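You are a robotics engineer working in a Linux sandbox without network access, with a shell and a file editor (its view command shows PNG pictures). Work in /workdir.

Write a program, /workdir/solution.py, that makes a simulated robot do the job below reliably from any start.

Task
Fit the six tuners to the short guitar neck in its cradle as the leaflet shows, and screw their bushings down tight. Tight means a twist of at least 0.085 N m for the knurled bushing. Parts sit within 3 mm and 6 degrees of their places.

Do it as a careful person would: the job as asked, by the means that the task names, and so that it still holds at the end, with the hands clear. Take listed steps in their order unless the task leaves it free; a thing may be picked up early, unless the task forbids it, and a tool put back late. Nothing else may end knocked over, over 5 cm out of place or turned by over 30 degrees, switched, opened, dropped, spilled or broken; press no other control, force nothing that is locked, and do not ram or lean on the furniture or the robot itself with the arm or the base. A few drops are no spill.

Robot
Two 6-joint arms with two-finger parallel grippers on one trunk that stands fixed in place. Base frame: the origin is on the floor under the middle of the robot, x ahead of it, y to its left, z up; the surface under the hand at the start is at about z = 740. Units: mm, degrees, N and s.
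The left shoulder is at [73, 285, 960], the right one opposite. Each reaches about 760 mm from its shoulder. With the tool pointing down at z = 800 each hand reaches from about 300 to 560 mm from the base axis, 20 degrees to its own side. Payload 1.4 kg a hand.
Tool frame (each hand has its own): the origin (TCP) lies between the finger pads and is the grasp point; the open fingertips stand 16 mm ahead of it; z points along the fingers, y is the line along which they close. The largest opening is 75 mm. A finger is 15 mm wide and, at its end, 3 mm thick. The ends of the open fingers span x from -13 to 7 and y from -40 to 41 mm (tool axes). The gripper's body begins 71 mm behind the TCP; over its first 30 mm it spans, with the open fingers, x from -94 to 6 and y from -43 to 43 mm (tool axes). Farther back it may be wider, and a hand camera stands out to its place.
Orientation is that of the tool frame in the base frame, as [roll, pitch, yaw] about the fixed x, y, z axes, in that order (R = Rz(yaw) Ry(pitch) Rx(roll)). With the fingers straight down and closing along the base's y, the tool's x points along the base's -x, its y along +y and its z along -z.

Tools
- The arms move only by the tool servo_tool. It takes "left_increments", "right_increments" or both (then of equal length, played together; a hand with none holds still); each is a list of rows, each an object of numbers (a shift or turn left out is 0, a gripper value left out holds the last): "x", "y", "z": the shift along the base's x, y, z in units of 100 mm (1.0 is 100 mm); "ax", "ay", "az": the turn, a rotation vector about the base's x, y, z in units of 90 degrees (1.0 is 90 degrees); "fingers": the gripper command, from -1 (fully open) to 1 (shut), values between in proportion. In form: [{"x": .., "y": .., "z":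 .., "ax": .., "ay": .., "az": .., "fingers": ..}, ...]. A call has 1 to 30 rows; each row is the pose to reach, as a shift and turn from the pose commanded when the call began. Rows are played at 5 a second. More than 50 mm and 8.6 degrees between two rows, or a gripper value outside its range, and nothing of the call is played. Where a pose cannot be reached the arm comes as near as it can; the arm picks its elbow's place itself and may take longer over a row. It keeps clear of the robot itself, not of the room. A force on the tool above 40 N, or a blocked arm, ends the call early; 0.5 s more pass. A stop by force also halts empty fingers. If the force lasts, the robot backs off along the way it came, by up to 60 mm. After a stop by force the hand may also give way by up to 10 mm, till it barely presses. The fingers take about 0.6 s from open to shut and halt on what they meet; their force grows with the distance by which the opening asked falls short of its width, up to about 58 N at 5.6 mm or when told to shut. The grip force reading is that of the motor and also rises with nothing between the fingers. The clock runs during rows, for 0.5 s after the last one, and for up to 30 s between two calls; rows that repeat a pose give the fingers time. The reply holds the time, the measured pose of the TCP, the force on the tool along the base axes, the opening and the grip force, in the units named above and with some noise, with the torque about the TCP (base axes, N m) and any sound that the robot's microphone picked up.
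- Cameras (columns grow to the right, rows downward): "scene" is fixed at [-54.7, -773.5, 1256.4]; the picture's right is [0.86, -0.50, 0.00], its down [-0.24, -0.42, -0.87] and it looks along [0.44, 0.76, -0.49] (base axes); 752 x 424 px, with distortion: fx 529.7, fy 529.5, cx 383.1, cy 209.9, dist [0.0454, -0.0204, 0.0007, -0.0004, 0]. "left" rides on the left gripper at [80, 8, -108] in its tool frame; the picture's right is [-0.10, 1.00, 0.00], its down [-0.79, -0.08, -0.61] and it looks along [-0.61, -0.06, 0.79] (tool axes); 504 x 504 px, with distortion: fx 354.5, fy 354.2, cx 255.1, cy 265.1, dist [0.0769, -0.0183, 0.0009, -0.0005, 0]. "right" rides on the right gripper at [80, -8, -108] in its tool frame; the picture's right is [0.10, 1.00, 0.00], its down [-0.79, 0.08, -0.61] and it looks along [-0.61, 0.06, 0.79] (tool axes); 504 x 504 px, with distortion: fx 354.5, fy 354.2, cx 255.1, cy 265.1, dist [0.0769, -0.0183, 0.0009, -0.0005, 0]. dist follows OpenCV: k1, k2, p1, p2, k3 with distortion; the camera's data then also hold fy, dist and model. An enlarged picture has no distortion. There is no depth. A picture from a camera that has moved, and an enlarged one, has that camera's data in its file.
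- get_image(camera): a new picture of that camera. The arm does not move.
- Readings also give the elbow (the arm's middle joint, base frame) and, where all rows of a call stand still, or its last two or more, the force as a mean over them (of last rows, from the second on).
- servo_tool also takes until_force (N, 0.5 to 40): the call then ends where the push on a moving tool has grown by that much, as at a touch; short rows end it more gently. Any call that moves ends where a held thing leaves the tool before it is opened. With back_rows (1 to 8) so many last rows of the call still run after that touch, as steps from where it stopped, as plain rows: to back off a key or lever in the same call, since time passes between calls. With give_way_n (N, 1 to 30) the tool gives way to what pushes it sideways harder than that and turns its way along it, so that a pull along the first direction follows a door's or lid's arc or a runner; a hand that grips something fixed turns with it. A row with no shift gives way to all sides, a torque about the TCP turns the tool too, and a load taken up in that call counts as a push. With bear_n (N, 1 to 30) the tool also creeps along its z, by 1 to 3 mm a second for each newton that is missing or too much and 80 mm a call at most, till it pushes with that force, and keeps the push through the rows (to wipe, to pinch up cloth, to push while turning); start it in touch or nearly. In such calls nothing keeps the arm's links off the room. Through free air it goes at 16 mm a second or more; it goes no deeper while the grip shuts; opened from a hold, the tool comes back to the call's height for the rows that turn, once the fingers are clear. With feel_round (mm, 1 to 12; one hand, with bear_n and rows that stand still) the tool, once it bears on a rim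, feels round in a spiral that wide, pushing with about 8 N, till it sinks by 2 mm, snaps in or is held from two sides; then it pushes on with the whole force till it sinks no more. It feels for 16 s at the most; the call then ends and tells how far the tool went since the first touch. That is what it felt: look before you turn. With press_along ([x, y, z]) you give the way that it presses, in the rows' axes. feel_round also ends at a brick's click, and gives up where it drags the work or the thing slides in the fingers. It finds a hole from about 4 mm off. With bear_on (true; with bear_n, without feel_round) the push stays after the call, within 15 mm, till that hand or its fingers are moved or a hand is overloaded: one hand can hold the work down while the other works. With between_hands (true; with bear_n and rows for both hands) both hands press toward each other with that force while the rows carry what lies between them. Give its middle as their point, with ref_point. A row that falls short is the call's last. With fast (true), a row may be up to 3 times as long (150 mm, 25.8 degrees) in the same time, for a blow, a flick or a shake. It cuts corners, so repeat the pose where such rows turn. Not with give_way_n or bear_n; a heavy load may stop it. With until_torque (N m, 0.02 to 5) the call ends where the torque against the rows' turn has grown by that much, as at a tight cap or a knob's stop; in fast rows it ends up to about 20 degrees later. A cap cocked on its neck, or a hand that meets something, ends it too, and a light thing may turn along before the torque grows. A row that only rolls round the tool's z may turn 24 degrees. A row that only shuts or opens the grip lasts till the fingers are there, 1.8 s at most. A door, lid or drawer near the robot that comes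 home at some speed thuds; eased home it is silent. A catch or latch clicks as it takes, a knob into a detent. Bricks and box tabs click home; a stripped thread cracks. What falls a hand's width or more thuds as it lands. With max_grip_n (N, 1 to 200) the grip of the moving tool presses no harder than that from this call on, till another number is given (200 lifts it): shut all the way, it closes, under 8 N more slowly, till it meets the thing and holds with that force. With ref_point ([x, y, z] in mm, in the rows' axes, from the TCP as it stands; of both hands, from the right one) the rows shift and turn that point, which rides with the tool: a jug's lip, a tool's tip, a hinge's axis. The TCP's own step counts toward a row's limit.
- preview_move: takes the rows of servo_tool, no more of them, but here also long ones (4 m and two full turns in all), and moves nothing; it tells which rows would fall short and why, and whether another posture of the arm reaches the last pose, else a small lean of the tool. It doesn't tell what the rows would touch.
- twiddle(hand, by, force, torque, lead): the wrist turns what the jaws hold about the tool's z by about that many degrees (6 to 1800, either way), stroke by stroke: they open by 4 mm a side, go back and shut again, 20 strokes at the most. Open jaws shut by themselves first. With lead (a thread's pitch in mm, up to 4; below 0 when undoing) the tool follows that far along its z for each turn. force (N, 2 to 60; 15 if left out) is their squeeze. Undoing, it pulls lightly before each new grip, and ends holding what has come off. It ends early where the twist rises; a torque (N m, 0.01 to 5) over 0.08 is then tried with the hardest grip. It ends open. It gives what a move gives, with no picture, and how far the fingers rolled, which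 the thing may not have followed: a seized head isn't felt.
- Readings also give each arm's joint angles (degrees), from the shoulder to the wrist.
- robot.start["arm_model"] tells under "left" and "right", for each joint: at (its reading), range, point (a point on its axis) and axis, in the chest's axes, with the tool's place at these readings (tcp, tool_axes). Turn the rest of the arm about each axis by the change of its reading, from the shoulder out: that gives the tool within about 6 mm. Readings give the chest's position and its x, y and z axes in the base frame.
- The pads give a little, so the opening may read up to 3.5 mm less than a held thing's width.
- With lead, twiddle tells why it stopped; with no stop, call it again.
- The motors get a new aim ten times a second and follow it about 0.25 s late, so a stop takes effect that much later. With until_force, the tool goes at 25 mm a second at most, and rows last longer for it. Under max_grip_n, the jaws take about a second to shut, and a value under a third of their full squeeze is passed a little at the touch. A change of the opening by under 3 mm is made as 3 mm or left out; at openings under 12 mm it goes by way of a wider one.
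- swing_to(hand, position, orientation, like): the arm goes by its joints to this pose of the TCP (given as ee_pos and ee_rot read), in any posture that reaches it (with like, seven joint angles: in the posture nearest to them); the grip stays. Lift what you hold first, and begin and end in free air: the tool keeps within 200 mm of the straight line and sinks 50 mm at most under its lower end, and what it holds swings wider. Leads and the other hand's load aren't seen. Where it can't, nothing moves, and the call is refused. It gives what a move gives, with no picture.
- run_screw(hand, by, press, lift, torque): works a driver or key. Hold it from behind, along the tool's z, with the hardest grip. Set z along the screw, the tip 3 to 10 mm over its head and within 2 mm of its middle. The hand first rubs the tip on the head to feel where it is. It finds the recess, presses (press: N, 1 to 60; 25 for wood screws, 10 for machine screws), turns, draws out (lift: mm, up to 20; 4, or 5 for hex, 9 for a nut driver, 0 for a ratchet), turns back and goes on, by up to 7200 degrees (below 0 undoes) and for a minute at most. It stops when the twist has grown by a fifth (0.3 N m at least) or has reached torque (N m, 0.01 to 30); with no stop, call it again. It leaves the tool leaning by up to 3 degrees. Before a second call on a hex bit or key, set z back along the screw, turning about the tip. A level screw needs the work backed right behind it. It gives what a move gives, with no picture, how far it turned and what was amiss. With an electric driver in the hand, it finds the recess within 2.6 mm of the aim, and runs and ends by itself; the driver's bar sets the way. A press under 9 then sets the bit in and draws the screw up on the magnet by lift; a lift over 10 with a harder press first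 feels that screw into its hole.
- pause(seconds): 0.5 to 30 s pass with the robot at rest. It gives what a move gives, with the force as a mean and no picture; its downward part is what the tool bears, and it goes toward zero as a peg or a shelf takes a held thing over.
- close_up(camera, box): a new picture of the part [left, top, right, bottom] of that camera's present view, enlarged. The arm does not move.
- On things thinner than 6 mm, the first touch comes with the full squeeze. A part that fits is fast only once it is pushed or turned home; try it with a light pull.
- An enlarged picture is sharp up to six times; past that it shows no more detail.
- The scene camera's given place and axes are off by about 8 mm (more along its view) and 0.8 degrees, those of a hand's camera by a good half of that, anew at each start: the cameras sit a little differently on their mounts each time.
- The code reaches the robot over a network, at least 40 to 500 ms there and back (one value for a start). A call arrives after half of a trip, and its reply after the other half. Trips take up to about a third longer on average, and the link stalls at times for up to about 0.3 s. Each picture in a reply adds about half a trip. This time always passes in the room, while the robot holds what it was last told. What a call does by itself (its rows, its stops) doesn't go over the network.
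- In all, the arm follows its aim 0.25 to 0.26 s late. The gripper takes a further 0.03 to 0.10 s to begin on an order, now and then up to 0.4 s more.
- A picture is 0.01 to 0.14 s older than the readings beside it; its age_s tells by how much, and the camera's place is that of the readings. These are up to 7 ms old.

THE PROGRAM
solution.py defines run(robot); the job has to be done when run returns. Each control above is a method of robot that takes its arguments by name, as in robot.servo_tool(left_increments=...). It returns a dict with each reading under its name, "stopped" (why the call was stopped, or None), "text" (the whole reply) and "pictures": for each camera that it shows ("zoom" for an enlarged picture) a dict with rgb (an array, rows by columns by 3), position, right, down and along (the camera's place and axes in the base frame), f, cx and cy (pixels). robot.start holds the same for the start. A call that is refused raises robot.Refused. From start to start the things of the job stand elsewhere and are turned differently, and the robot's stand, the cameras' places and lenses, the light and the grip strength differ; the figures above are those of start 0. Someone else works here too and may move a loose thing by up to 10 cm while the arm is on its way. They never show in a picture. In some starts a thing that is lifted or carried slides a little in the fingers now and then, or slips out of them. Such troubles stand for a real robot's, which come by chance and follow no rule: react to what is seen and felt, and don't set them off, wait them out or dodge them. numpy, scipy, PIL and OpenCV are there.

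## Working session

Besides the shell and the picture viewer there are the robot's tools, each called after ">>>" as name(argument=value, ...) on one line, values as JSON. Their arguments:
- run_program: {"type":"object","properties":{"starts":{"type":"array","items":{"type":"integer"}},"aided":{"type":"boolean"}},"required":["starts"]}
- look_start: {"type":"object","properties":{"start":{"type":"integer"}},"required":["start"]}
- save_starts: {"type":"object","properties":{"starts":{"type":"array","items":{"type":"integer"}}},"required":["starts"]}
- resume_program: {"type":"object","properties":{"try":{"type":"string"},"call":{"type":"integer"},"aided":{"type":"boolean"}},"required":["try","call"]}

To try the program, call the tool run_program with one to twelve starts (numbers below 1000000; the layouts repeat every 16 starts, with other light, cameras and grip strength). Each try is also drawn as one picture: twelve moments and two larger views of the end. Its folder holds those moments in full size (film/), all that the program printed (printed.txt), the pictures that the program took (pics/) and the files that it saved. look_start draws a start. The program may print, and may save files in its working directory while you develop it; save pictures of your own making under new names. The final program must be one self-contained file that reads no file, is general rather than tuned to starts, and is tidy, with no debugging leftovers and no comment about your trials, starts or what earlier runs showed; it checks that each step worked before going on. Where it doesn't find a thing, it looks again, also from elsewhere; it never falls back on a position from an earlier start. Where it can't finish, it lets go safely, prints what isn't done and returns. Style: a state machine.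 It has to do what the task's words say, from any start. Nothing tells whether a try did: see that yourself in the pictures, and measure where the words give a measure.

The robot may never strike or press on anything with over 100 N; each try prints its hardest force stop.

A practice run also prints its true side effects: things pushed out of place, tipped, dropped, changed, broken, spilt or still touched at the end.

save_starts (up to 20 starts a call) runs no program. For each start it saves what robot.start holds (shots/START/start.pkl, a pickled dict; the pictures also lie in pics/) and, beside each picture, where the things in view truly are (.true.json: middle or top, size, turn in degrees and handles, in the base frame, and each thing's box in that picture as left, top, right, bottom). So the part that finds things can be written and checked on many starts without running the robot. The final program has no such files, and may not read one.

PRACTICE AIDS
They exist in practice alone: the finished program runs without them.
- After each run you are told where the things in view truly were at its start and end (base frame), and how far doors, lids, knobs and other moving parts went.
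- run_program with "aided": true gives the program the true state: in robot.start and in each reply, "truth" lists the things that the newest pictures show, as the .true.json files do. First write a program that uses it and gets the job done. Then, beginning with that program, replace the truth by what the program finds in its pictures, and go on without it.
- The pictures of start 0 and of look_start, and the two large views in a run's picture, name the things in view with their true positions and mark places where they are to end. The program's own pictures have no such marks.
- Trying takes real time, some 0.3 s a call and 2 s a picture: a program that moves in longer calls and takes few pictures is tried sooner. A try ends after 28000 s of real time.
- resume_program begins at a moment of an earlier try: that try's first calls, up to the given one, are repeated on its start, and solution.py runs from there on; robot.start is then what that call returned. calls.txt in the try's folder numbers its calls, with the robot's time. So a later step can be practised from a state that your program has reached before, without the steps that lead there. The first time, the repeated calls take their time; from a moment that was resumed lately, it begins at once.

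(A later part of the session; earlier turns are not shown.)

>>> run_program(starts=[2], aided=true)

```text
start 2: the program ran to its end; ended at 3 s after 14 calls; force stops 0; side effects: none; picture: runs/003_start2/film.png
truly, at the start (base frame, mm): short guitar neck middle [571.0, 246.0, 753.0], turned -90.0 degrees; sealed tuner middle [328.0, 1.0, 760.0], turned -58.0 degrees; sealed tuner middle [499.0, 8.0, 760.0], turned 18.0 degrees; sealed tuner middle [430.0, -171.0, 769.0], turned -51.0 degrees; sealed tuner middle [477.0, -160.0, 769.0], turned -180.0 degrees; sealed tuner middle [434.0, -239.0, 760.0], turned 115.0 degrees; sealed tuner middle [628.0, -175.0, 760.0], turned 150.0 degrees; knurled bushing middle [480.0, -290.0, 746.0], turned 42.0 degrees; knurled bushing middle [531.0, -143.0, 755.0], turned 155.0 degrees; knurled bushing middle [447.0, -100.0, 755.0], turned -135.0 degrees; knurled bushing middle [483.0, -77.0, 755.0], turned -129.0 degrees; knurled bushing middle [526.0, -80.0, 755.0], turned 157.0 degrees; knurled bushing middle [620.0, -96.0, 746.0], turned -178.0 degrees; neck cradle middle [417.0, 270.0, 765.0], turned -90.0 degrees; red plug middle [519.0, -500.0, 746.0], turned 90.0 degrees; red patch lead middle [539.0, -416.0, 743.0]
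truly, at the end (base frame, mm): short guitar neck middle [571.0, 246.0, 753.0], turned -90.0 degrees; sealed tuner middle [328.0, 1.0, 760.0], turned -58.0 degrees; sealed tuner middle [499.0, 8.0, 760.0], turned 18.0 degrees; sealed tuner middle [430.0, -171.0, 769.0], turned -51.0 degrees; sealed tuner middle [477.0, -160.0, 769.0], turned -180.0 degrees; sealed tuner middle [434.0, -239.0, 760.0], turned 115.0 degrees; sealed tuner middle [628.0, -175.0, 760.0], turned 150.0 degrees; knurled bushing middle [480.0, -290.0, 746.0], turned 42.0 degrees; knurled bushing middle [531.0, -143.0, 755.0], turned 155.0 degrees; knurled bushing middle [447.0, -100.0, 755.0], turned -135.0 degrees; knurled bushing middle [483.0, -77.0, 755.0], turned -129.0 degrees; knurled bushing middle [526.0, -80.0, 755.0], turned 157.0 degrees; knurled bushing middle [620.0, -96.0, 746.0], turned -178.0 degrees; neck cradle middle [417.0, 270.0, 765.0], turned -90.0 degrees; red plug middle [519.0, -500.0, 746.0], turned 90.0 degrees; red patch lead middle [539.0, -416.0, 743.0]
1.91 times; it has an f, cx and cy of its own
{'position': array([ -33.7,  822. , 1285.3]), 'right': array([-0.7585, -0.6517,  0.    ]), 'down': array([-0.2934,  0.3415, -0.8929]), 'along': array([ 0.5819, -0.6773, -0.4502]), 'f': 1086.9, 'cx': 581.0, 'cy': 267.3, 'age_s': 0.103} (421, 752, 3)
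1.03 times; it has an f, cx and cy of its own
{'position': array([ 233. ,  126.2, 1093. ]), 'right': array([ 0.1047,  0.9945, -0.0045]), 'down': array([ 0.7839, -0.0798,  0.6157]), 'along': array([ 0.6119, -0.0679, -0.788 ]), 'f': 365.7, 'cx': 254.6, 'cy': 264.7, 'age_s': 0.024} (504, 504, 3)
taken
clock: 2.7
left_ee_pos: [315.8, 115.3, 1002.0]
left_ee_rot: [-179.2, 1.0, 179.5]
left_wrist_force: [-3.1, 1.5, -1.7]
left_wrist_torque: [-0.02, -0.05, 0.02]
left_gripper_width: 74.9
left_grip_force: 0.1
left_joint angles: [31.6, 16.9, 0.0, 80.0, 81.9, 89.8, 31.1]
left_elbow: [142.2, 249.0, 1213.1]
right_ee_pos: [259.5, -463.9, 964.0]
right_ee_rot: [-179.6, -0.2, 179.5]
right_wrist_force: [-0.4, 0.5, -0.1]
right_wrist_torque: [-0.03, -0.01, -0.05]
right_gripper_width: 74.9
right_grip_force: 0.0
right_joint angles: [-33.8, 4.8, 0.0, 103.3, 71.9, 90.5, -33.3]
right_elbow: [95.0, -323.1, 1222.8]
left joints allow a turn about the tool's z of: [160.0, -90.0]
chest position: [-0.1, 0.0, 959.9]
chest axes: [[1.0, 0.0, 0.0], [0.0, 1.0, 0.0], [0.0, 0.0, 1.0]] dict_keys(['stopped', 'text', 'clock', 'left_ee_pos', 'left_ee_rot', 'left_wrist_force', 'left_wrist_torque', 'left_gripper_width', 'left_grip_force', 'left_joint angles', 'left_elbow', 'right_ee_pos', 'right_ee_rot', 'right_wrist_force', 'right_wrist_torque', 'right_gripper_width', 'right_grip_force', 'right_joint angles', 'right_elbow', "left joints allow a turn about the tool's z of", 'chest position', 'chest axes', 'truth', 'pictures']) dict_keys([])
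['Refused', 'start']
```

```bash
cd /workdir; ls -R runs/003_start2; cat runs/003_start2/calls.txt; head -c 2500 runs/003_start2/printed.txt; python3 -c "
import cv2,glob,numpy as np
fs=sorted(glob.glob('runs/003_start2/pics/*zoom*.png'))
print(fs)
ims=[cv2.imread(f) for f in fs]
cv2.imwrite('tmp/a.png',np.vstack([np.hstack(ims[0:2]),np.hstack(ims[2:4]),np.hstack(ims[4:6])]))
cv2.imwrite('tmp/b.png',np.vstack([np.hstack(ims[6:8]),np.hstack(ims[8:10]),np.hstack([ims[10],ims[10]])]))
"
```

```text
runs/003_start2:
calls.txt
film
film.png
pics
printed.txt
solution.py

runs/003_start2/film:
00_0s.png
01_0s.png
02_0s.png
03_0s.png
04_0s.png
05_0s.png
06_3s.png
07_3s.png
08_3s.png
09_3s.png
10_3s.png
11_3s.png

runs/003_start2/pics:
000_left.json
000_left.png
000_right.json
000_right.png
000_scene.json
000_scene.png
001_zoom.json
001_zoom.png
002_zoom.json
002_zoom.png
003_zoom.json
003_zoom.png
004_zoom.json
004_zoom.png
005_zoom.json
005_zoom.png
006_zoom.json
006_zoom.png
007_zoom.json
007_zoom.png
008_zoom.json
008_zoom.png
009_zoom.json
009_zoom.png
010_zoom.json
010_zoom.png
011_zoom.json
011_zoom.png
012_zoom.json
012_zoom.png
013_left.json
013_left.png
1 0.1 s close_up
2 0.2 s close_up
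3 0.4 s close_up
4 0.6 s close_up
5 0.7 s close_up
6 0.9 s close_up
7 1.0 s close_up
8 1.2 s close_up
9 1.3 s close_up
10 1.5 s close_up
11 1.6 s close_up
12 1.7 s close_up
13 1.9 s get_image
14 2.7 s servo_tool
1.91 times; it has an f, cx and cy of its own
{'position': array([ -33.7,  822. , 1285.3]), 'right': array([-0.7585, -0.6517,  0.    ]), 'down': array([-0.2934,  0.3415, -0.8929]), 'along': array([ 0.5819, -0.6773, -0.4502]), 'f': 1086.9, 'cx': 581.0, 'cy': 267.3, 'age_s': 0.103} (421, 752, 3)
1.03 times; it has an f, cx and cy of its own
{'position': array([ 233. ,  126.2, 1093. ]), 'right': array([ 0.1047,  0.9945, -0.0045]), 'down': array([ 0.7839, -0.0798,  0.6157]), 'along': array([ 0.6119, -0.0679, -0.788 ]), 'f': 365.7, 'cx': 254.6, 'cy': 264.7, 'age_s': 0.024} (504, 504, 3)
taken
clock: 2.7
left_ee_pos: [315.8, 115.3, 1002.0]
left_ee_rot: [-179.2, 1.0, 179.5]
left_wrist_force: [-3.1, 1.5, -1.7]
left_wrist_torque: [-0.02, -0.05, 0.02]
left_gripper_width: 74.9
left_grip_force: 0.1
left_joint angles: [31.6, 16.9, 0.0, 80.0, 81.9, 89.8, 31.1]
left_elbow: [142.2, 249.0, 1213.1]
right_ee_pos: [259.5, -463.9, 964.0]
right_ee_rot: [-179.6, -0.2, 179.5]
right_wrist_force: [-0.4, 0.5, -0.1]
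right_wrist_torque: [-0.03, -0.01, -0.05]
right_gripper_width: 74.9
right_grip_force: 0.0
right_joint angles: [-33.8, 4.8, 0.0, 103.3, 71.9, 90.5, -33.3]
right_elbow: [95.0, -323.1, 1222.8]
left joints allow a turn about the tool's z of: [160.0, -90.0]
chest position: [-0.1, 0.0, 959.9]
chest axes: [[1.0, 0.0, 0.0], [0.0, 1.0, 0.0], [0.0, 0.0, 1.0]] dict_keys(['stopped', 'text', 'clock', 'left_ee_pos', 'left_ee_rot', 'left_wrist_force', 'left_wrist_torque', 'left_gripper_width', 'left_grip_force', 'left_joint angles', 'left_elbow', 'right_ee_pos', 'right_ee_rot', 'right_wrist_force', 'right_wrist_torque', 'right_gripper_width', 'right_grip_force', 'right_joint angles', 'right_elbow', "left joints allow a turn about the tool's z of", 'chest position', 'chest axes', 'truth', 'pictures']) dict_keys([])
['Refused', 'start']
['runs/003_start2/pics/001_zoom.png', 'runs/003_start2/pics/002_zoom.png', 'runs/003_start2/pics/003_zoom.png', 'runs/003_start2/pics/004_zoom.png', 'runs/003_start2/pics/005_zoom.png', 'runs/003_start2/pics/006_zoom.png', 'runs/003_start2/pics/007_zoom.png', 'runs/003_start2/pics/008_zoom.png', 'runs/003_start2/pics/009_zoom.png', 'runs/003_start2/pics/010_zoom.png', 'runs/003_start2/pics/011_zoom.png', 'runs/003_start2/pics/012_zoom.png']
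```

View /workdir/tmp/a.png

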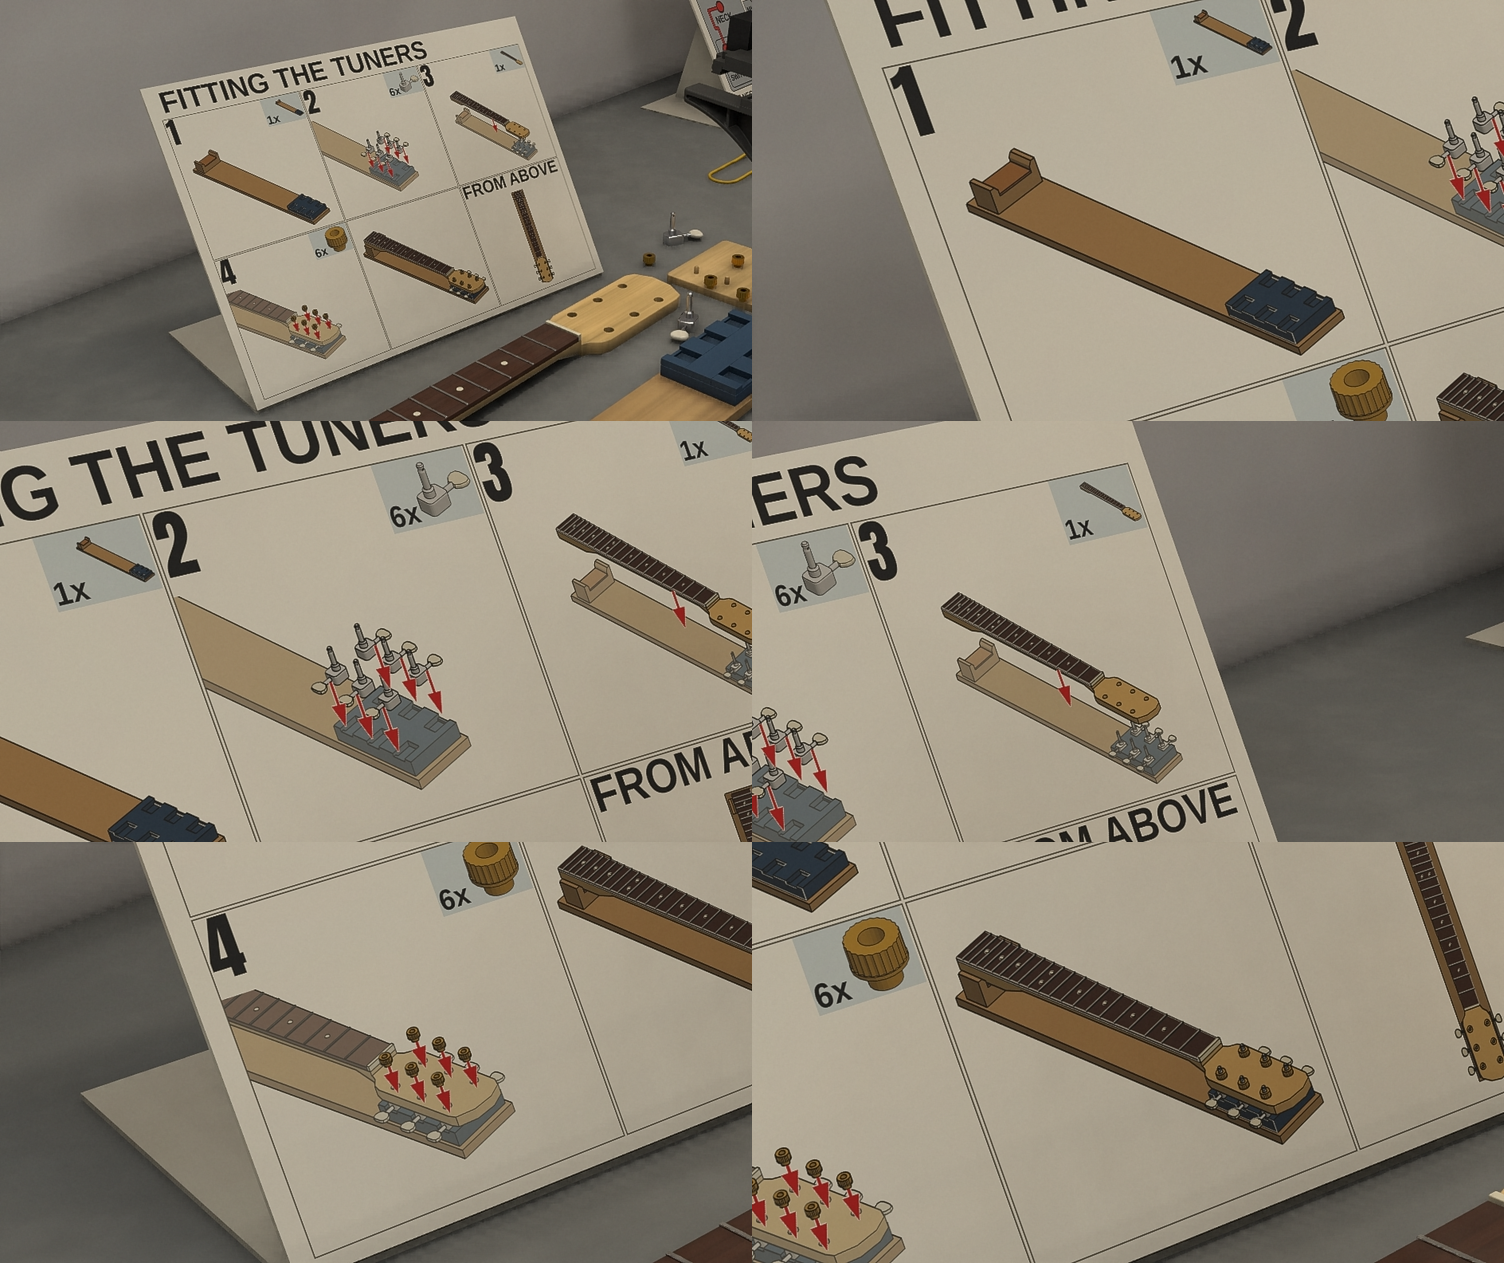

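View /workdir/tmp/b.png

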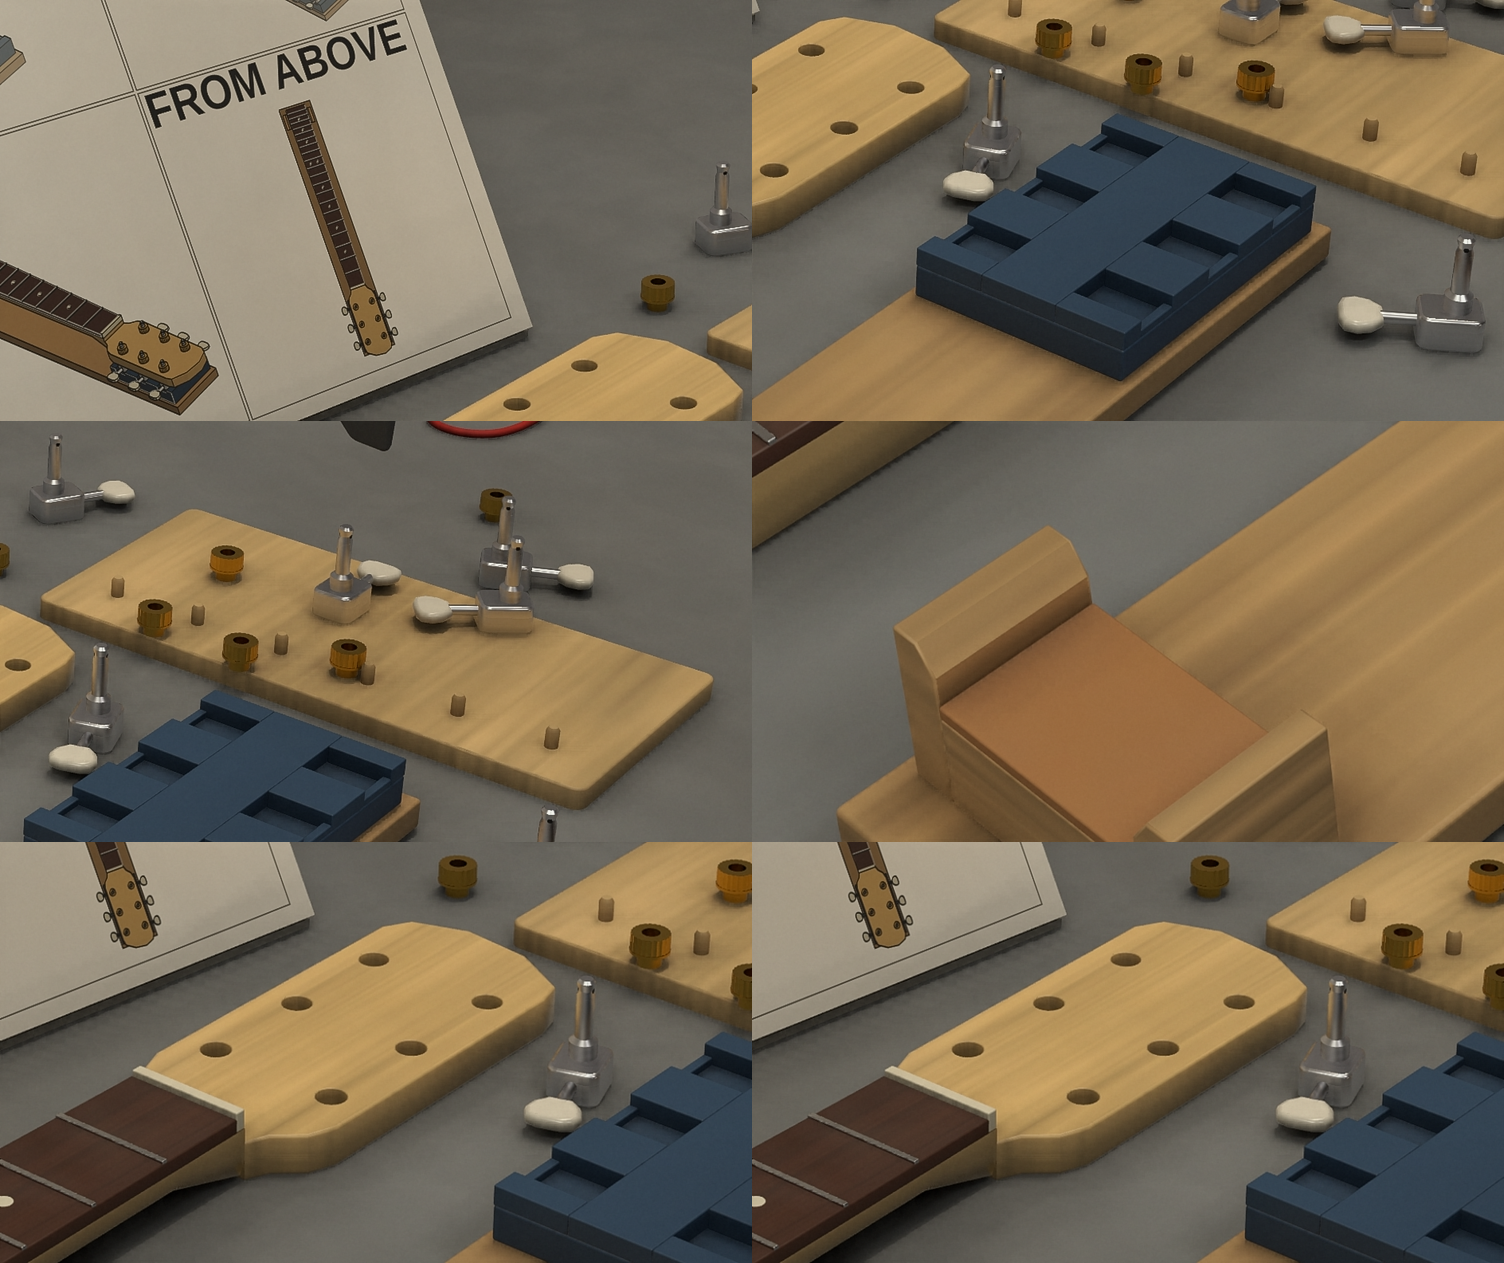

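View /workdir/runs/003_start2/film.png

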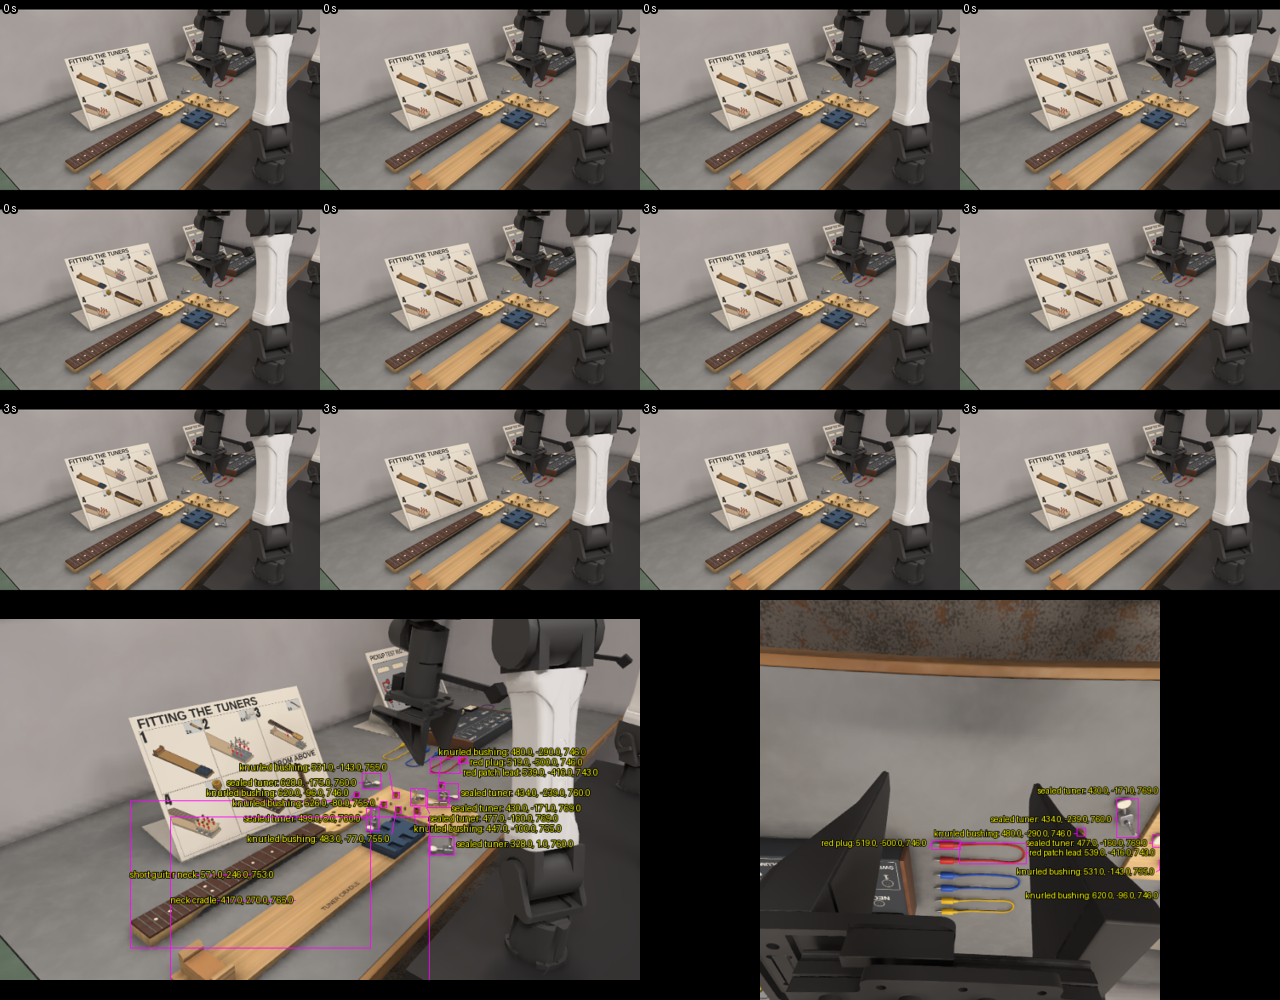

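```bash
cd /workdir; mkdir -p dev
cat > dev/xlib.py <<'EOF'
import numpy as np, cv2, pickle, time
from scipy.spatial.transform import Rotation as Rot
def rpy(a): return Rot.from_euler('xyz',a,degrees=True).as_matrix()
def down(yaw=0,lean=0,side=0):
    return Rot.from_euler('z',yaw,degrees=True).as_matrix()@Rot.from_euler('y',-lean,degrees=True).as_matrix()@Rot.from_euler('x',side,degrees=True).as_matrix()@np.diag([-1.,1,-1])
class X:
    def __init__(s,robot):
        s.r=robot; s.last=robot.start; s.log=[]; s.n=0
        s.cmd={h:(np.array(s.last[h+'_ee_pos'],float),rpy(s.last[h+'_ee_rot'])) for h in('left','right')}
        s.rec('start',{},robot.start)
    def rec(s,name,kw,r):
        d={k:v for k,v in r.items() if k!='pictures'}
        d['pics']={c:{a:b for a,b in p.items() if a!='rgb'} for c,p in r['pictures'].items()}
        s.log.append(dict(n=s.n,name=name,kw=kw,r=d,cmd={h:(c[0].copy(),c[1].copy()) for h,c in s.cmd.items()},t=time.time()))
    def call(s,name,**kw):
        r=getattr(s.r,name)(**kw); s.n+=1
        if 'left_ee_pos' in r: s.last=r
        s.rec(name,kw,r); return r
    def save(s): pickle.dump(s.log,open('log.pkl','wb'))
    def pose(s,h): return np.array(s.last[h+'_ee_pos'],float),rpy(s.last[h+'_ee_rot'])
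    def go(s,h,p,R=None,step=25,ang=6,hold=1,fingers=None,**kw):
        p0,R0=s.cmd[h]; p=np.array(p,float); R=R0 if R is None else R
        rv=Rot.from_matrix(R@R0.T).as_rotvec(degrees=True)
        n=int(max(1,np.ceil(np.linalg.norm(p-p0)/step),np.ceil(np.linalg.norm(rv)/ang)))
        if n+hold>30:
            s.go(h,(p+p0)/2,Rot.from_rotvec(rv/2,degrees=True).as_matrix()@R0,step,ang,0,fingers,**kw)
            return s.go(h,p,R,step,ang,hold,fingers,**kw)
        rows=[]
        for i in list(range(1,n+1))+[n]*hold:
            d=(p-p0)*i/n/100; a=rv*i/n/90
            row=dict(x=d[0],y=d[1],z=d[2],ax=a[0],ay=a[1],az=a[2]); row={k:float(v) for k,v in row.items()}
            if fingers is not None: row['fingers']=fingers
            rows.append(row)
        s.cmd[h]=(p,R)
        r=s.call('servo_tool',**{h+'_increments':rows},**kw)
        first=r['text'].split('clock')[0].strip()
        if r['stopped'] or first: print(s.n,'stopped',r['stopped'],'|',first)
        return r
    def err(s,h):
        p,R=s.pose(h); pc,Rc=s.cmd[h]
        return p-pc, Rot.from_matrix(R@Rc.T).as_rotvec(degrees=True)
    def show(s,h,tag=''):
        e,a=s.err(h)
        print(s.n,tag,'t',s.last['clock'],'p',s.last[h+'_ee_pos'],'err',e.round(1),a.round(1),'F',s.last[h+'_wrist_force'],'q',s.last[h+'_joint angles'])
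EOF
cat > solution.py <<'EOF'
import sys,os,time
sys.path.insert(0,'/workdir/dev')
print(os.getcwd())
from xlib import *
def run(robot):
    x=X(robot); h='right'
    t0=time.time()
    x.go('left',[300,330,1000],down(0)); x.show('left')
    x.go(h,[400,-100,900],down(0)); x.show(h)
    for ax in range(3):
        for d in [1,2,3,4,6,8,10,9,8,7,6,4,2,0,-2]:
            p=np.array([400,-100,900.]); p[ax]+=d
            x.go(h,p); x.show(h,f'ax{ax} {d}')
    print('real',time.time()-t0)
    r=x.call('pause',seconds=2); x.show(h,'pause'); print(r['text'])
    for p,yaw,lean in [([420,30,900],0,0),([420,30,850],0,0),([430,30,810],0,0),([430,30,900],0,-20),([480,30,930],0,-35),([420,30,850],45,0),([420,30,850],90,0),([420,30,850],-45,0),([420,-100,900],0,0),([500,-120,930],0,-35),([450,-150,830],0,0)]:
        x.go(h,p,down(yaw,lean)); x.show(h,str((p,yaw,lean)))
        r=x.call('get_image',camera=h)
    print(r['truth']); print(r['text'])
    print('real',time.time()-t0)
    x.go(h,[450,-150,880],fingers=1.0,hold=4)
    r=x.call('get_image',camera=h)
    r=x.call('close_up',camera=h,box=[190,180,320,310])
    x.save()
EOF
```

```text
(no output)
```

>>> run_program(starts=[2], aided=true)

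```text
start 2: the program ran to its end; ended at 81 s after 73 calls; force stops 1, the hardest at 47 N; side effects: none; picture: runs/004_start2/film.png
truly, at the start (base frame, mm): short guitar neck middle [571.0, 246.0, 753.0], turned -90.0 degrees; sealed tuner middle [328.0, 1.0, 760.0], turned -58.0 degrees; sealed tuner middle [499.0, 8.0, 760.0], turned 18.0 degrees; sealed tuner middle [430.0, -171.0, 769.0], turned -51.0 degrees; sealed tuner middle [477.0, -160.0, 769.0], turned -180.0 degrees; sealed tuner middle [434.0, -239.0, 760.0], turned 115.0 degrees; sealed tuner middle [628.0, -175.0, 760.0], turned 150.0 degrees; knurled bushing middle [480.0, -290.0, 746.0], turned 42.0 degrees; knurled bushing middle [531.0, -143.0, 755.0], turned 155.0 degrees; knurled bushing middle [447.0, -100.0, 755.0], turned -135.0 degrees; knurled bushing middle [483.0, -77.0, 755.0], turned -129.0 degrees; knurled bushing middle [526.0, -80.0, 755.0], turned 157.0 degrees; knurled bushing middle [620.0, -96.0, 746.0], turned -178.0 degrees; neck cradle middle [417.0, 270.0, 765.0], turned -90.0 degrees; red plug middle [519.0, -500.0, 746.0], turned 90.0 degrees; red patch lead middle [539.0, -416.0, 743.0]
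truly, at the end (base frame, mm): short guitar neck middle [571.0, 246.0, 753.0], turned -90.0 degrees; sealed tuner middle [321.0, 7.0, 760.0], turned -49.0 degrees; sealed tuner middle [499.0, 8.0, 760.0], turned 18.0 degrees; sealed tuner middle [445.0, -169.0, 769.0], turned -51.0 degrees; sealed tuner middle [493.0, -158.0, 769.0], turned -180.0 degrees; sealed tuner middle [434.0, -239.0, 760.0], turned 115.0 degrees; sealed tuner middle [628.0, -175.0, 760.0], turned 150.0 degrees; knurled bushing middle [480.0, -290.0, 746.0], turned 42.0 degrees; knurled bushing middle [547.0, -141.0, 755.0], turned 155.0 degrees; knurled bushing middle [462.0, -98.0, 755.0], turned -135.0 degrees; knurled bushing middle [498.0, -75.0, 755.0], turned -129.0 degrees; knurled bushing middle [541.0, -78.0, 755.0], turned 157.0 degrees; knurled bushing middle [620.0, -96.0, 746.0], turned -178.0 degrees; tuner board middle [473.0, -132.0, 749.0], turned -90.0 degrees; red patch lead middle [539.0, -416.0, 743.0]; neck cradle middle [419.0, 250.0, 765.0], turned -88.0 degrees
-185.1, 755.0] err [-67.4 -35.1 -75. ] [  1.8 -19.9 -11.3] F [-6.3, -2.7, 24.7] q [19.2, 27.9, 0.0, 127.4, 5.9, 96.6, 29.5]
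[{'name': 'short guitar neck', 'centre': [571.0, 246.0, 753.0], 'size': [596.0, 75.0, 26.0], 'yaw': -90.0, 'tilt': 0, 'foot_top_z': [740.0, 766.0]}, {'name': 'sealed tuner', 'centre': [321.0, 7.0, 760.0], 'size': [19.0, 48.0, 40.0], 'yaw': -49.0, 'tilt': 0, 'foot_top_z': [740.0, 780.0]}, {'name': 'sealed tuner', 'centre': [499.0, 8.0, 760.0], 'size': [19.0, 48.0, 40.0], 'yaw': 18.0, 'tilt': 0, 'foot_top_z': [740.0, 780.0]}, {'name': 'sealed tuner', 'centre': [440.0, -166.0, 769.0], 'size': [19.0, 48.0, 40.0], 'yaw': -51.0, 'tilt': 0, 'foot_top_z': [749.0, 789.0]}, {'name': 'sealed tuner', 'centre': [487.0, -154.0, 769.0], 'size': [19.0, 48.0, 40.0], 'yaw': 180.0, 'tilt': 0, 'foot_top_z': [749.0, 789.0]}, {'name': 'sealed tuner', 'centre': [434.0, -239.0, 760.0], 'size': [19.0, 48.0, 40.0], 'yaw': 115.0, 'tilt': 0, 'foot_top_z': [740.0, 780.0]}, {'name': 'sealed tuner', 'centre': [628.0, -175.0, 760.0], 'size': [19.0, 48.0, 40.0], 'yaw': 150.0, 'tilt': 0, 'foot_top_z': [740.0, 780.0]}, {'name': 'knurled bushing', 'centre': [480.0, -290.0, 746.0], 'size': [14.0, 14.0, 12.0], 'yaw': 42.0, 'tilt': 0, 'foot_top_z': [740.0, 752.0]}, {'name': 'knurled bushing', 'centre': [541.0, -137.0, 755.0], 'size': [14.0, 14.0, 12.0], 'yaw': 155.0, 'tilt': 0, 'foot_top_z': [749.0, 761.0]}, {'name': 'knurled bushing', 'centre': [457.0, -94.0, 755.0], 'size': [14.0, 14.0, 12.0], 'yaw': -135.0, 'tilt': 0, 'foot_top_z': [749.0, 761.0]}, {'name': 'knurled bushing', 'centre': [493.0, -71.0, 755.0], 'size': [14.0, 14.0, 12.0], 'yaw': -129.0, 'tilt': 0, 'foot_top_z': [749.0, 761.0]}, {'name': 'knurled bushing', 'centre': [536.0, -74.0, 755.0], 'size': [14.0, 14.0, 12.0], 'yaw': 157.0, 'tilt': 0, 'foot_top_z': [749.0, 761.0]}, {'name': 'knurled bushing', 'centre': [620.0, -96.0, 746.0], 'size': [14.0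, 14.0, 12.0], 'yaw': -178.0, 'tilt': 0, 'foot_top_z': [740.0, 752.0]}, {'name': 'tuner board', 'centre': [467.0, -129.0, 749.0], 'size': [120.0, 250.0, 18.0], 'yaw': -90.0, 'tilt': 0, 'foot_top_z': [740.0, 757.0]}, {'name': 'red patch lead', 'centre': [539.0, -416.0, 743.0], 'corners': [[527.0, -370.0, 742.0], [519.0, -477.0, 746.0], [559.0, -477.0, 746.0], [557.0, -371.0, 742.0]], 'top_z': 746.0}, {'name': 'neck cradle', 'centre': [419.0, 250.0, 765.0], 'size': [590.0, 90.0, 50.0], 'yaw': -88.0, 'tilt': 0, 'foot_top_z': [740.0, 790.0]}]
taken
real 58.64056897163391
```

```bash
cd /workdir; ls runs
```

```text
002_start1
003_start2
004_start2
```

```bash
cd /workdir; cut -c1-220 runs/004_start2/printed.txt | grep -v "^\[{" ; ls runs/004_start2 runs/004_start2/pics
```

```text
/workdir/runs/004_start2
1  t 2.6 p [300.1, 331.6, 996.7] err [ 0.1  1.6 -3.3] [0.1 0.2 0.4] F [0.7, -0.4, -1.4] q [-6.4, 3.2, 0.0, 97.5, 79.5, 90.1, -5.9]
2  t 6.6 p [403.1, -98.6, 901.2] err [3.1 1.4 1.2] [ 0.5 -0.4  0.4] F [-5.5, -3.1, -1.0] q [27.4, 38.1, 0.0, 71.5, 69.8, 89.7, 27.0]
3 ax0 1 t 7.6 p [402.7, -98.8, 901.2] err [1.7 1.2 1.2] [ 0.5 -0.3  0.4] F [-5.7, -2.3, -0.9] q [27.4, 38.1, 0.0, 71.5, 69.9, 89.7, 27.1]
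4 ax0 2 t 8.6 p [403.0, -99.2, 901.5] err [1.  0.8 1.5] [ 0.5 -0.3  0.3] F [-5.8, -2.4, -1.1] q [27.3, 38.2, 0.0, 71.4, 70.0, 89.7, 27.1]
5 ax0 3 t 9.6 p [403.8, -98.6, 901.1] err [0.8 1.4 1.1] [ 0.5 -0.3  0.3] F [-6.1, -2.5, -2.0] q [27.4, 38.5, 0.0, 70.9, 70.1, 89.7, 27.1]
6 ax0 4 t 10.6 p [404.3, -99.0, 901.0] err [0.3 1.  1. ] [ 0.5 -0.3  0.2] F [-6.2, -3.2, -1.1] q [27.3, 38.6, 0.0, 70.8, 70.2, 89.7, 27.1]
7 ax0 6 t 11.6 p [405.8, -98.3, 901.1] err [-0.2  1.7  1.1] [ 0.4 -0.2  0.2] F [-5.2, -3.9, -0.9] q [27.3, 38.9, 0.0, 70.3, 70.4, 89.7, 27.1]
8 ax0 8 t 12.6 p [408.6, -98.1, 901.7] err [0.6 1.9 1.7] [ 0.5 -0.3  0.1] F [-5.8, -2.0, 0.3] q [27.1, 39.6, 0.0, 69.0, 70.9, 89.7, 27.1]
9 ax0 10 t 13.6 p [410.3, -98.0, 900.8] err [0.3 2.  0.8] [ 0.5 -0.3  0. ] F [-6.0, -2.2, -1.6] q [27.0, 40.0, 0.0, 68.5, 71.0, 89.7, 27.0]
10 ax0 9 t 14.6 p [410.4, -98.3, 900.8] err [1.4 1.7 0.8] [ 0.5 -0.3 -0.1] F [-1.5, -0.6, -0.6] q [27.0, 40.0, 0.0, 68.5, 71.0, 89.7, 27.0]
11 ax0 8 t 15.6 p [408.7, -98.9, 899.5] err [ 0.7  1.1 -0.5] [0.3 0.  0. ] F [4.4, 2.7, 0.9] q [27.0, 39.9, 0.0, 69.0, 71.0, 89.7, 27.0]
12 ax0 7 t 16.6 p [408.6, -98.9, 899.5] err [ 1.6  1.1 -0.5] [0.3 0.  0. ] F [3.0, 1.5, 1.3] q [27.0, 39.9, 0.0, 69.0, 71.0, 89.7, 27.1]
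13 ax0 6 t 17.6 p [406.0, -99.6, 898.1] err [ 0.   0.4 -1.9] [ 0.1  0.4 -0. ] F [5.8, 3.0, -0.1] q [27.1, 39.8, 0.0, 69.6, 70.9, 89.7, 27.1]
14 ax0 4 t 18.6 p [403.0, -100.5, 897.9] err [-1.  -0.5 -2.1] [-0.1  0.7  0.1] F [6.9, 3.2, 0.3] q [27.2, 39.3, 0.0, 70.5, 70.8, 89.7, 27.1]
15 ax0 2 t 19.7 p [400.7, -100.6, 898.3] err [-1.3 -0.6 -1.7] [-0.   0.7  0.2] F [6.0, 1.9, -0.8] q [27.3, 38.8, 0.0, 71.2, 70.6, 89.7, 27.1]
16 ax0 0 t 20.7 p [398.3, -100.8, 899.1] err [-1.7 -0.8 -0.9] [-0.1  0.7  0.3] F [6.3, 3.2, -0.1] q [27.4, 38.2, 0.0, 72.0, 70.4, 89.7, 27.1]
17 ax0 -2 t 21.7 p [396.1, -101.1, 897.8] err [-1.9 -1.1 -2.2] [-0.1  0.7  0.3] F [5.3, 2.3, -0.2] q [27.5, 37.7, 0.0, 73.1, 69.8, 89.7, 27.2]
18 ax1 1 t 22.7 p [399.0, -99.4, 899.8] err [-1.  -0.4 -0.2] [0.2 0.2 0.3] F [-3.7, -1.9, -1.2] q [27.5, 37.9, 0.0, 72.3, 69.9, 89.7, 27.3]
19 ax1 2 t 23.7 p [399.1, -99.0, 899.8] err [-0.9 -1.  -0.2] [0.2 0.2 0.3] F [-3.3, -2.1, -0.5] q [27.6, 37.9, 0.0, 72.3, 69.9, 89.7, 27.3]
20 ax1 3 t 24.7 p [398.6, -98.3, 899.8] err [-1.4 -1.3 -0.2] [0.2 0.2 0.3] F [-1.8, -1.2, -0.2] q [27.7, 37.9, 0.0, 72.3, 69.8, 89.7, 27.4]
21 ax1 4 t 25.7 p [399.7, -97.3, 900.0] err [-0.3 -1.3  0. ] [0.3 0.1 0.3] F [-5.4, -3.9, -1.1] q [27.8, 38.1, 0.0, 71.9, 69.9, 89.7, 27.4]
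22 ax1 6 t 26.7 p [400.7, -95.5, 900.1] err [ 0.7 -1.5  0.1] [ 0.4 -0.1  0.3] F [-4.8, -3.2, -0.6] q [27.9, 38.4, 0.0, 71.4, 69.9, 89.7, 27.6]
23 ax1 8 t 27.8 p [400.5, -92.3, 899.4] err [ 0.5 -0.3 -0.6] [ 0.4 -0.1  0.4] F [-5.1, -2.6, -0.8] q [28.3, 38.7, 0.0, 71.1, 69.9, 89.7, 27.9]
24 ax1 10 t 28.8 p [400.7, -90.0, 899.1] err [ 0.7  0.  -0.9] [ 0.4 -0.2  0.4] F [-4.9, -3.5, 0.0] q [28.6, 38.9, 0.0, 70.7, 70.0, 89.7, 28.2]
25 ax1 9 t 29.8 p [400.7, -89.9, 899.1] err [ 0.7  1.1 -0.9] [ 0.4 -0.2  0.4] F [-5.1, -2.7, -0.4] q [28.6, 38.9, 0.0, 70.7, 70.0, 89.7, 28.2]
26 ax1 8 t 30.8 p [400.8, -90.6, 899.4] err [ 0.8  1.4 -0.6] [ 0.4 -0.2  0.3] F [1.7, 0.5, 0.7] q [28.5, 38.8, 0.0, 70.8, 70.0, 89.7, 28.2]
27 ax1 7 t 31.9 p [400.4, -92.0, 898.9] err [ 0.4  1.  -1.1] [0.3 0.  0.1] F [3.8, 2.2, 1.1] q [28.3, 38.8, 0.0, 71.1, 70.0, 89.7, 28.2]
28 ax1 6 t 32.9 p [400.0, -93.0, 898.6] err [ 0.   1.  -1.4] [0.3 0.  0.1] F [4.3, 2.6, 0.5] q [28.2, 38.7, 0.0, 71.2, 70.0, 89.7, 28.2]
29 ax1 4 t 33.9 p [401.2, -94.7, 898.8] err [ 1.2  1.3 -1.2] [ 0.3 -0.  -0.2] F [2.7, 1.3, -0.1] q [27.9, 38.7, 0.0, 71.2, 70.0, 89.7, 28.1]
30 ax1 2 t 34.9 p [399.0, -97.9, 898.3] err [-1.   0.1 -1.7] [ 0.1  0.4 -0.5] F [4.1, 2.8, 0.2] q [27.6, 38.3, 0.0, 72.1, 69.9, 89.7, 28.1]
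31 ax1 0 t 35.9 p [399.8, -99.8, 898.7] err [-0.2  0.2 -1.3] [ 0.1  0.3 -0.6] F [4.4, 2.3, 0.2] q [27.4, 38.2, 0.0, 72.2, 69.9, 89.7, 27.9]
32 ax1 -2 t 36.9 p [398.7, -102.9, 898.3] err [-1.3 -0.9 -1.7] [ 0.   0.6 -0.6] F [4.7, 4.0, -0.2] q [27.1, 37.9, 0.0, 72.8, 69.9, 89.7, 27.7]
33 ax2 1 t 37.9 p [398.3, -100.9, 898.5] err [-1.7 -0.9 -2.5] [ 0.   0.5 -0.3] F [-0.7, -0.6, -1.5] q [27.4, 37.9, 0.0, 72.6, 69.9, 89.7, 27.7]
34 ax2 2 t 38.9 p [399.3, -100.9, 899.5] err [-0.7 -0.9 -2.5] [ 0.1  0.3 -0.3] F [-0.3, -0.4, -1.8] q [27.3, 37.9, 0.0, 72.4, 69.9, 89.7, 27.7]
35 ax2 3 t 39.9 p [400.5, -99.4, 901.1] err [ 0.5  0.6 -1.9] [ 0.3 -0.  -0.3] F [-2.0, -1.8, -1.6] q [27.4, 37.9, 0.0, 71.9, 70.1, 89.7, 27.7]
36 ax2 4 t 40.9 p [400.2, -99.5, 901.3] err [ 0.2  0.5 -2.7] [ 0.2  0.1 -0.3] F [-0.6, -1.4, -2.3] q [27.4, 37.9, 0.0, 71.9, 70.2, 89.7, 27.7]
37 ax2 6 t 41.9 p [399.7, -99.9, 903.0] err [-0.3  0.1 -3. ] [ 0.2  0.2 -0.3] F [0.1, -1.0, -2.5] q [27.4, 37.9, 0.0, 71.6, 70.6, 89.7, 27.7]
38 ax2 8 t 42.9 p [400.5, -99.1, 905.3] err [ 0.5  0.9 -2.7] [ 0.2  0.1 -0.2] F [0.5, -0.1, -1.8] q [27.4, 37.9, 0.0, 71.0, 71.0, 89.7, 27.7]
39 ax2 10 t 43.9 p [400.2, -99.3, 906.9] err [ 0.2  0.7 -3.1] [ 0.2  0.2 -0.2] F [-0.2, 0.0, -2.1] q [27.4, 37.9, 0.0, 70.7, 71.4, 89.7, 27.7]
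40 ax2 9 t 44.9 p [400.5, -99.9, 906.9] err [ 0.5  0.1 -2.1] [ 0.2  0.1 -0.3] F [1.7, 0.9, -1.4] q [27.4, 37.9, 0.0, 70.7, 71.4, 89.7, 27.7]
41 ax2 8 t 45.9 p [400.3, -99.7, 906.7] err [ 0.3  0.3 -1.3] [ 0.2  0.2 -0.3] F [4.6, 2.2, 0.2] q [27.4, 37.9, 0.0, 70.8, 71.4, 89.7, 27.7]
42 ax2 7 t 46.9 p [400.2, -99.7, 906.7] err [ 0.2  0.3 -0.3] [ 0.2  0.2 -0.3] F [4.4, 1.9, -0.4] q [27.4, 37.9, 0.0, 70.8, 71.4, 89.7, 27.7]
43 ax2 6 t 47.9 p [399.1, -100.2, 905.7] err [-0.9 -0.2 -0.3] [ 0.1  0.4 -0.3] F [5.4, 2.9, 0.7] q [27.4, 37.8, 0.0, 71.1, 71.4, 89.7, 27.7]
44 ax2 4 t 48.9 p [398.3, -101.0, 904.1] err [-1.7 -1.   0.1] [ 0.   0.6 -0.3] F [4.6, 2.2, 0.5] q [27.4, 37.8, 0.0, 71.5, 71.2, 89.8, 27.7]
45 ax2 2 t 49.9 p [399.1, -100.5, 903.7] err [-0.9 -0.5  1.7] [ 0.1  0.4 -0.3] F [1.7, 1.1, 1.3] q [27.4, 37.9, 0.0, 71.5, 71.0, 89.8, 27.7]
46 ax2 0 t 50.9 p [399.2, -100.6, 901.8] err [-0.8 -0.6  1.8] [ 0.1  0.4 -0.3] F [-0.5, -0.6, 0.1] q [27.4, 37.9, 0.0, 71.9, 70.4, 89.8, 27.7]
47 ax2 -2 t 51.9 p [398.6, -100.3, 899.9] err [-1.4 -0.3  1.9] [ 0.1  0.4 -0.2] F [1.2, 0.8, 2.4] q [27.5, 37.9, 0.0, 72.4, 70.0, 89.8, 27.7]
real 30.128562450408936
48 pause t 54.5 p [398.7, -100.6, 899.9] err [-1.3 -0.6  1.9] [ 0.1  0.4 -0.3] F [1.8, 0.6, 0.5] q [27.4, 37.9, 0.0, 72.4, 70.0, 89.8, 27.7]
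clock: 54.5
left_ee_pos: [300.0, 332.0, 997.6]
left_ee_rot: [179.9, 0.0, -179.8]
left_wrist_force: [0.6, 0.4, 0.0]
left_mean force: [0.21, 0.04, 0.07]
left_wrist_torque: [0.02, 0.0, 0.01]
left_gripper_width: 74.9
left_grip_force: 0.1
left_joint angles: [-6.4, 3.1, 0.0, 97.4, 79.5, 90.1, -6.2]
left_elbow: [94.0, 304.0, 1224.0]
right_ee_pos: [398.7, -100.6, 899.9]
right_ee_rot: [179.9, -0.4, 179.7]
right_wrist_force: [1.8, 0.6, 0.5]
right_mean force: [1.53, 0.71, 1.02]
right_wrist_torque: [0.03, 0.05, 0.05]
right_gripper_width: 74.9
right_grip_force: 0.1
right_joint angles: [27.4, 37.9, 0.0, 72.4, 70.0, 89.8, 27.7]
right_elbow: [222.0, -216.0, 1168.1]
chest position: [-0.1, 0.0, 959.9]
chest axes: [[1.0, 0.0, 0.0], [0.0, 1.0, 0.0], [0.0, 0.0, 1.0]]
49 ([420, 30, 900], 0, 0) t 56.1 p [415.9, 4.4, 897.8] err [ -4.1 -25.6  -2.2] [ 0.8 -0.5  0.6] F [-2.2, -0.9, -0.4] q [37.2, 61.9, 0.0, 29.5, 87.8, 89.7, 36.6]
51 ([420, 30, 850], 0, 0) t 57.4 p [411.4, 2.3, 849.8] err [ -8.6 -27.7  -0.2] [-0.1  0.7  0.4] F [-6.6, -5.0, -0.4] q [37.3, 59.9, 0.0, 44.5, 76.2, 89.7, 36.9]
53 ([430, 30, 810], 0, 0) t 58.8 p [423.3, 3.6, 811.8] err [ -6.7 -26.4   1.8] [ 0.1  0.4 -0.3] F [-2.6, -2.1, 1.6] q [36.6, 64.2, 0.0, 44.9, 71.1, 89.7, 36.9]
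55 ([430, 30, 900], 0, -20) t 59.9 p [424.2, 1.5, 828.1] err [ -5.8 -28.5 -71.9] [ -0.3 -15.3  -0.5] F [5.0, 3.0, -1.9] q [35.6, 73.4, 0.0, 23.9, 86.6, 87.4, 36.0]
57 ([480, 30, 930], 0, -35) t 60.9 p [422.6, 0.4, 831.7] err [-57.4 -29.6 -98.3] [ -0.3 -30.   -0.4] F [3.9, 3.4, -0.9] q [35.5, 72.6, 0.0, 24.6, 86.9, 87.3, 35.9]
59 stopped stopped in row 11 (right hand): the force on the tool passed its limit at 47 N (the readings are from after the stop); the commanded pose is now the measured one | 
59 ([420, 30, 850], 45, 0) t 63.7 p [367.1, -5.7, 773.1] err [-52.9 -35.7 -76.9] [ 17.3 -17.2 -11.3] F [0.0, -0.9, 1.5] q [43.4, 35.8, 0.0, 108.6, 11.3, 91.6, 9.6]
61 ([420, 30, 850], 90, 0) t 66.2 p [364.0, -20.0, 770.1] err [-56.  -50.  -79.9] [ 19.4  -1.  -13.7] F [-3.3, -6.0, 4.2] q [41.1, 38.6, 0.0, 102.6, 23.6, 78.0, -33.4]
63 ([420, 30, 850], -45, 0) t 71.8 p [366.0, 10.0, 776.5] err [-54.  -20.  -73.5] [-10.9 -16.6 -11.3] F [-5.7, 0.7, 7.7] q [47.5, 43.9, 0.0, 90.6, 44.3, 109.8, 103.7]
65 ([420, -100, 900], 0, 0) t 74.3 p [362.1, -138.0, 820.0] err [-57.9 -38.  -80. ] [ -0.5 -21.9 -12.8] F [2.9, 1.8, -0.8] q [29.9, 17.3, 0.0, 123.3, 21.7, 103.2, 40.8]
67 ([500, -120, 930], 0, -35) t 76.5 p [446.3, -159.0, 851.3] err [-53.7 -39.  -78.7] [ -6.7 -23.5 -10.6] F [-1.2, -0.1, 1.1] q [16.6, 58.6, 0.0, 49.6, 83.5, 88.6, 28.5]
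69 ([450, -150, 830], 0, 0) t 78.8 p [382.6, -185.1, 755.0] err [-67.4 -35.1 -75. ] [  1.8 -19.9 -11.3] F [-6.3, -2.7, 24.7] q [19.2, 27.9, 0.0, 127.4, 5.9, 96.6, 29.5]
taken
real 58.64056897163391
runs/004_start2:
calls.txt
film
film.png
log.pkl
pics
printed.txt
solution.py

runs/004_start2/pics:
000_left.json
000_left.png
000_right.json
000_right.png
000_scene.json
000_scene.png
060_right.json
060_right.png
062_right.json
062_right.png
064_right.json
064_right.png
066_right.json
066_right.png
068_right.json
068_right.png
071_right.json
071_right.png
073_right.json
073_right.png
076_right.json
076_right.png
078_right.json
078_right.png
080_right.json
080_right.png
083_right.json
083_right.png
085_right.json
085_right.png
086_zoom.json
086_zoom.png
```

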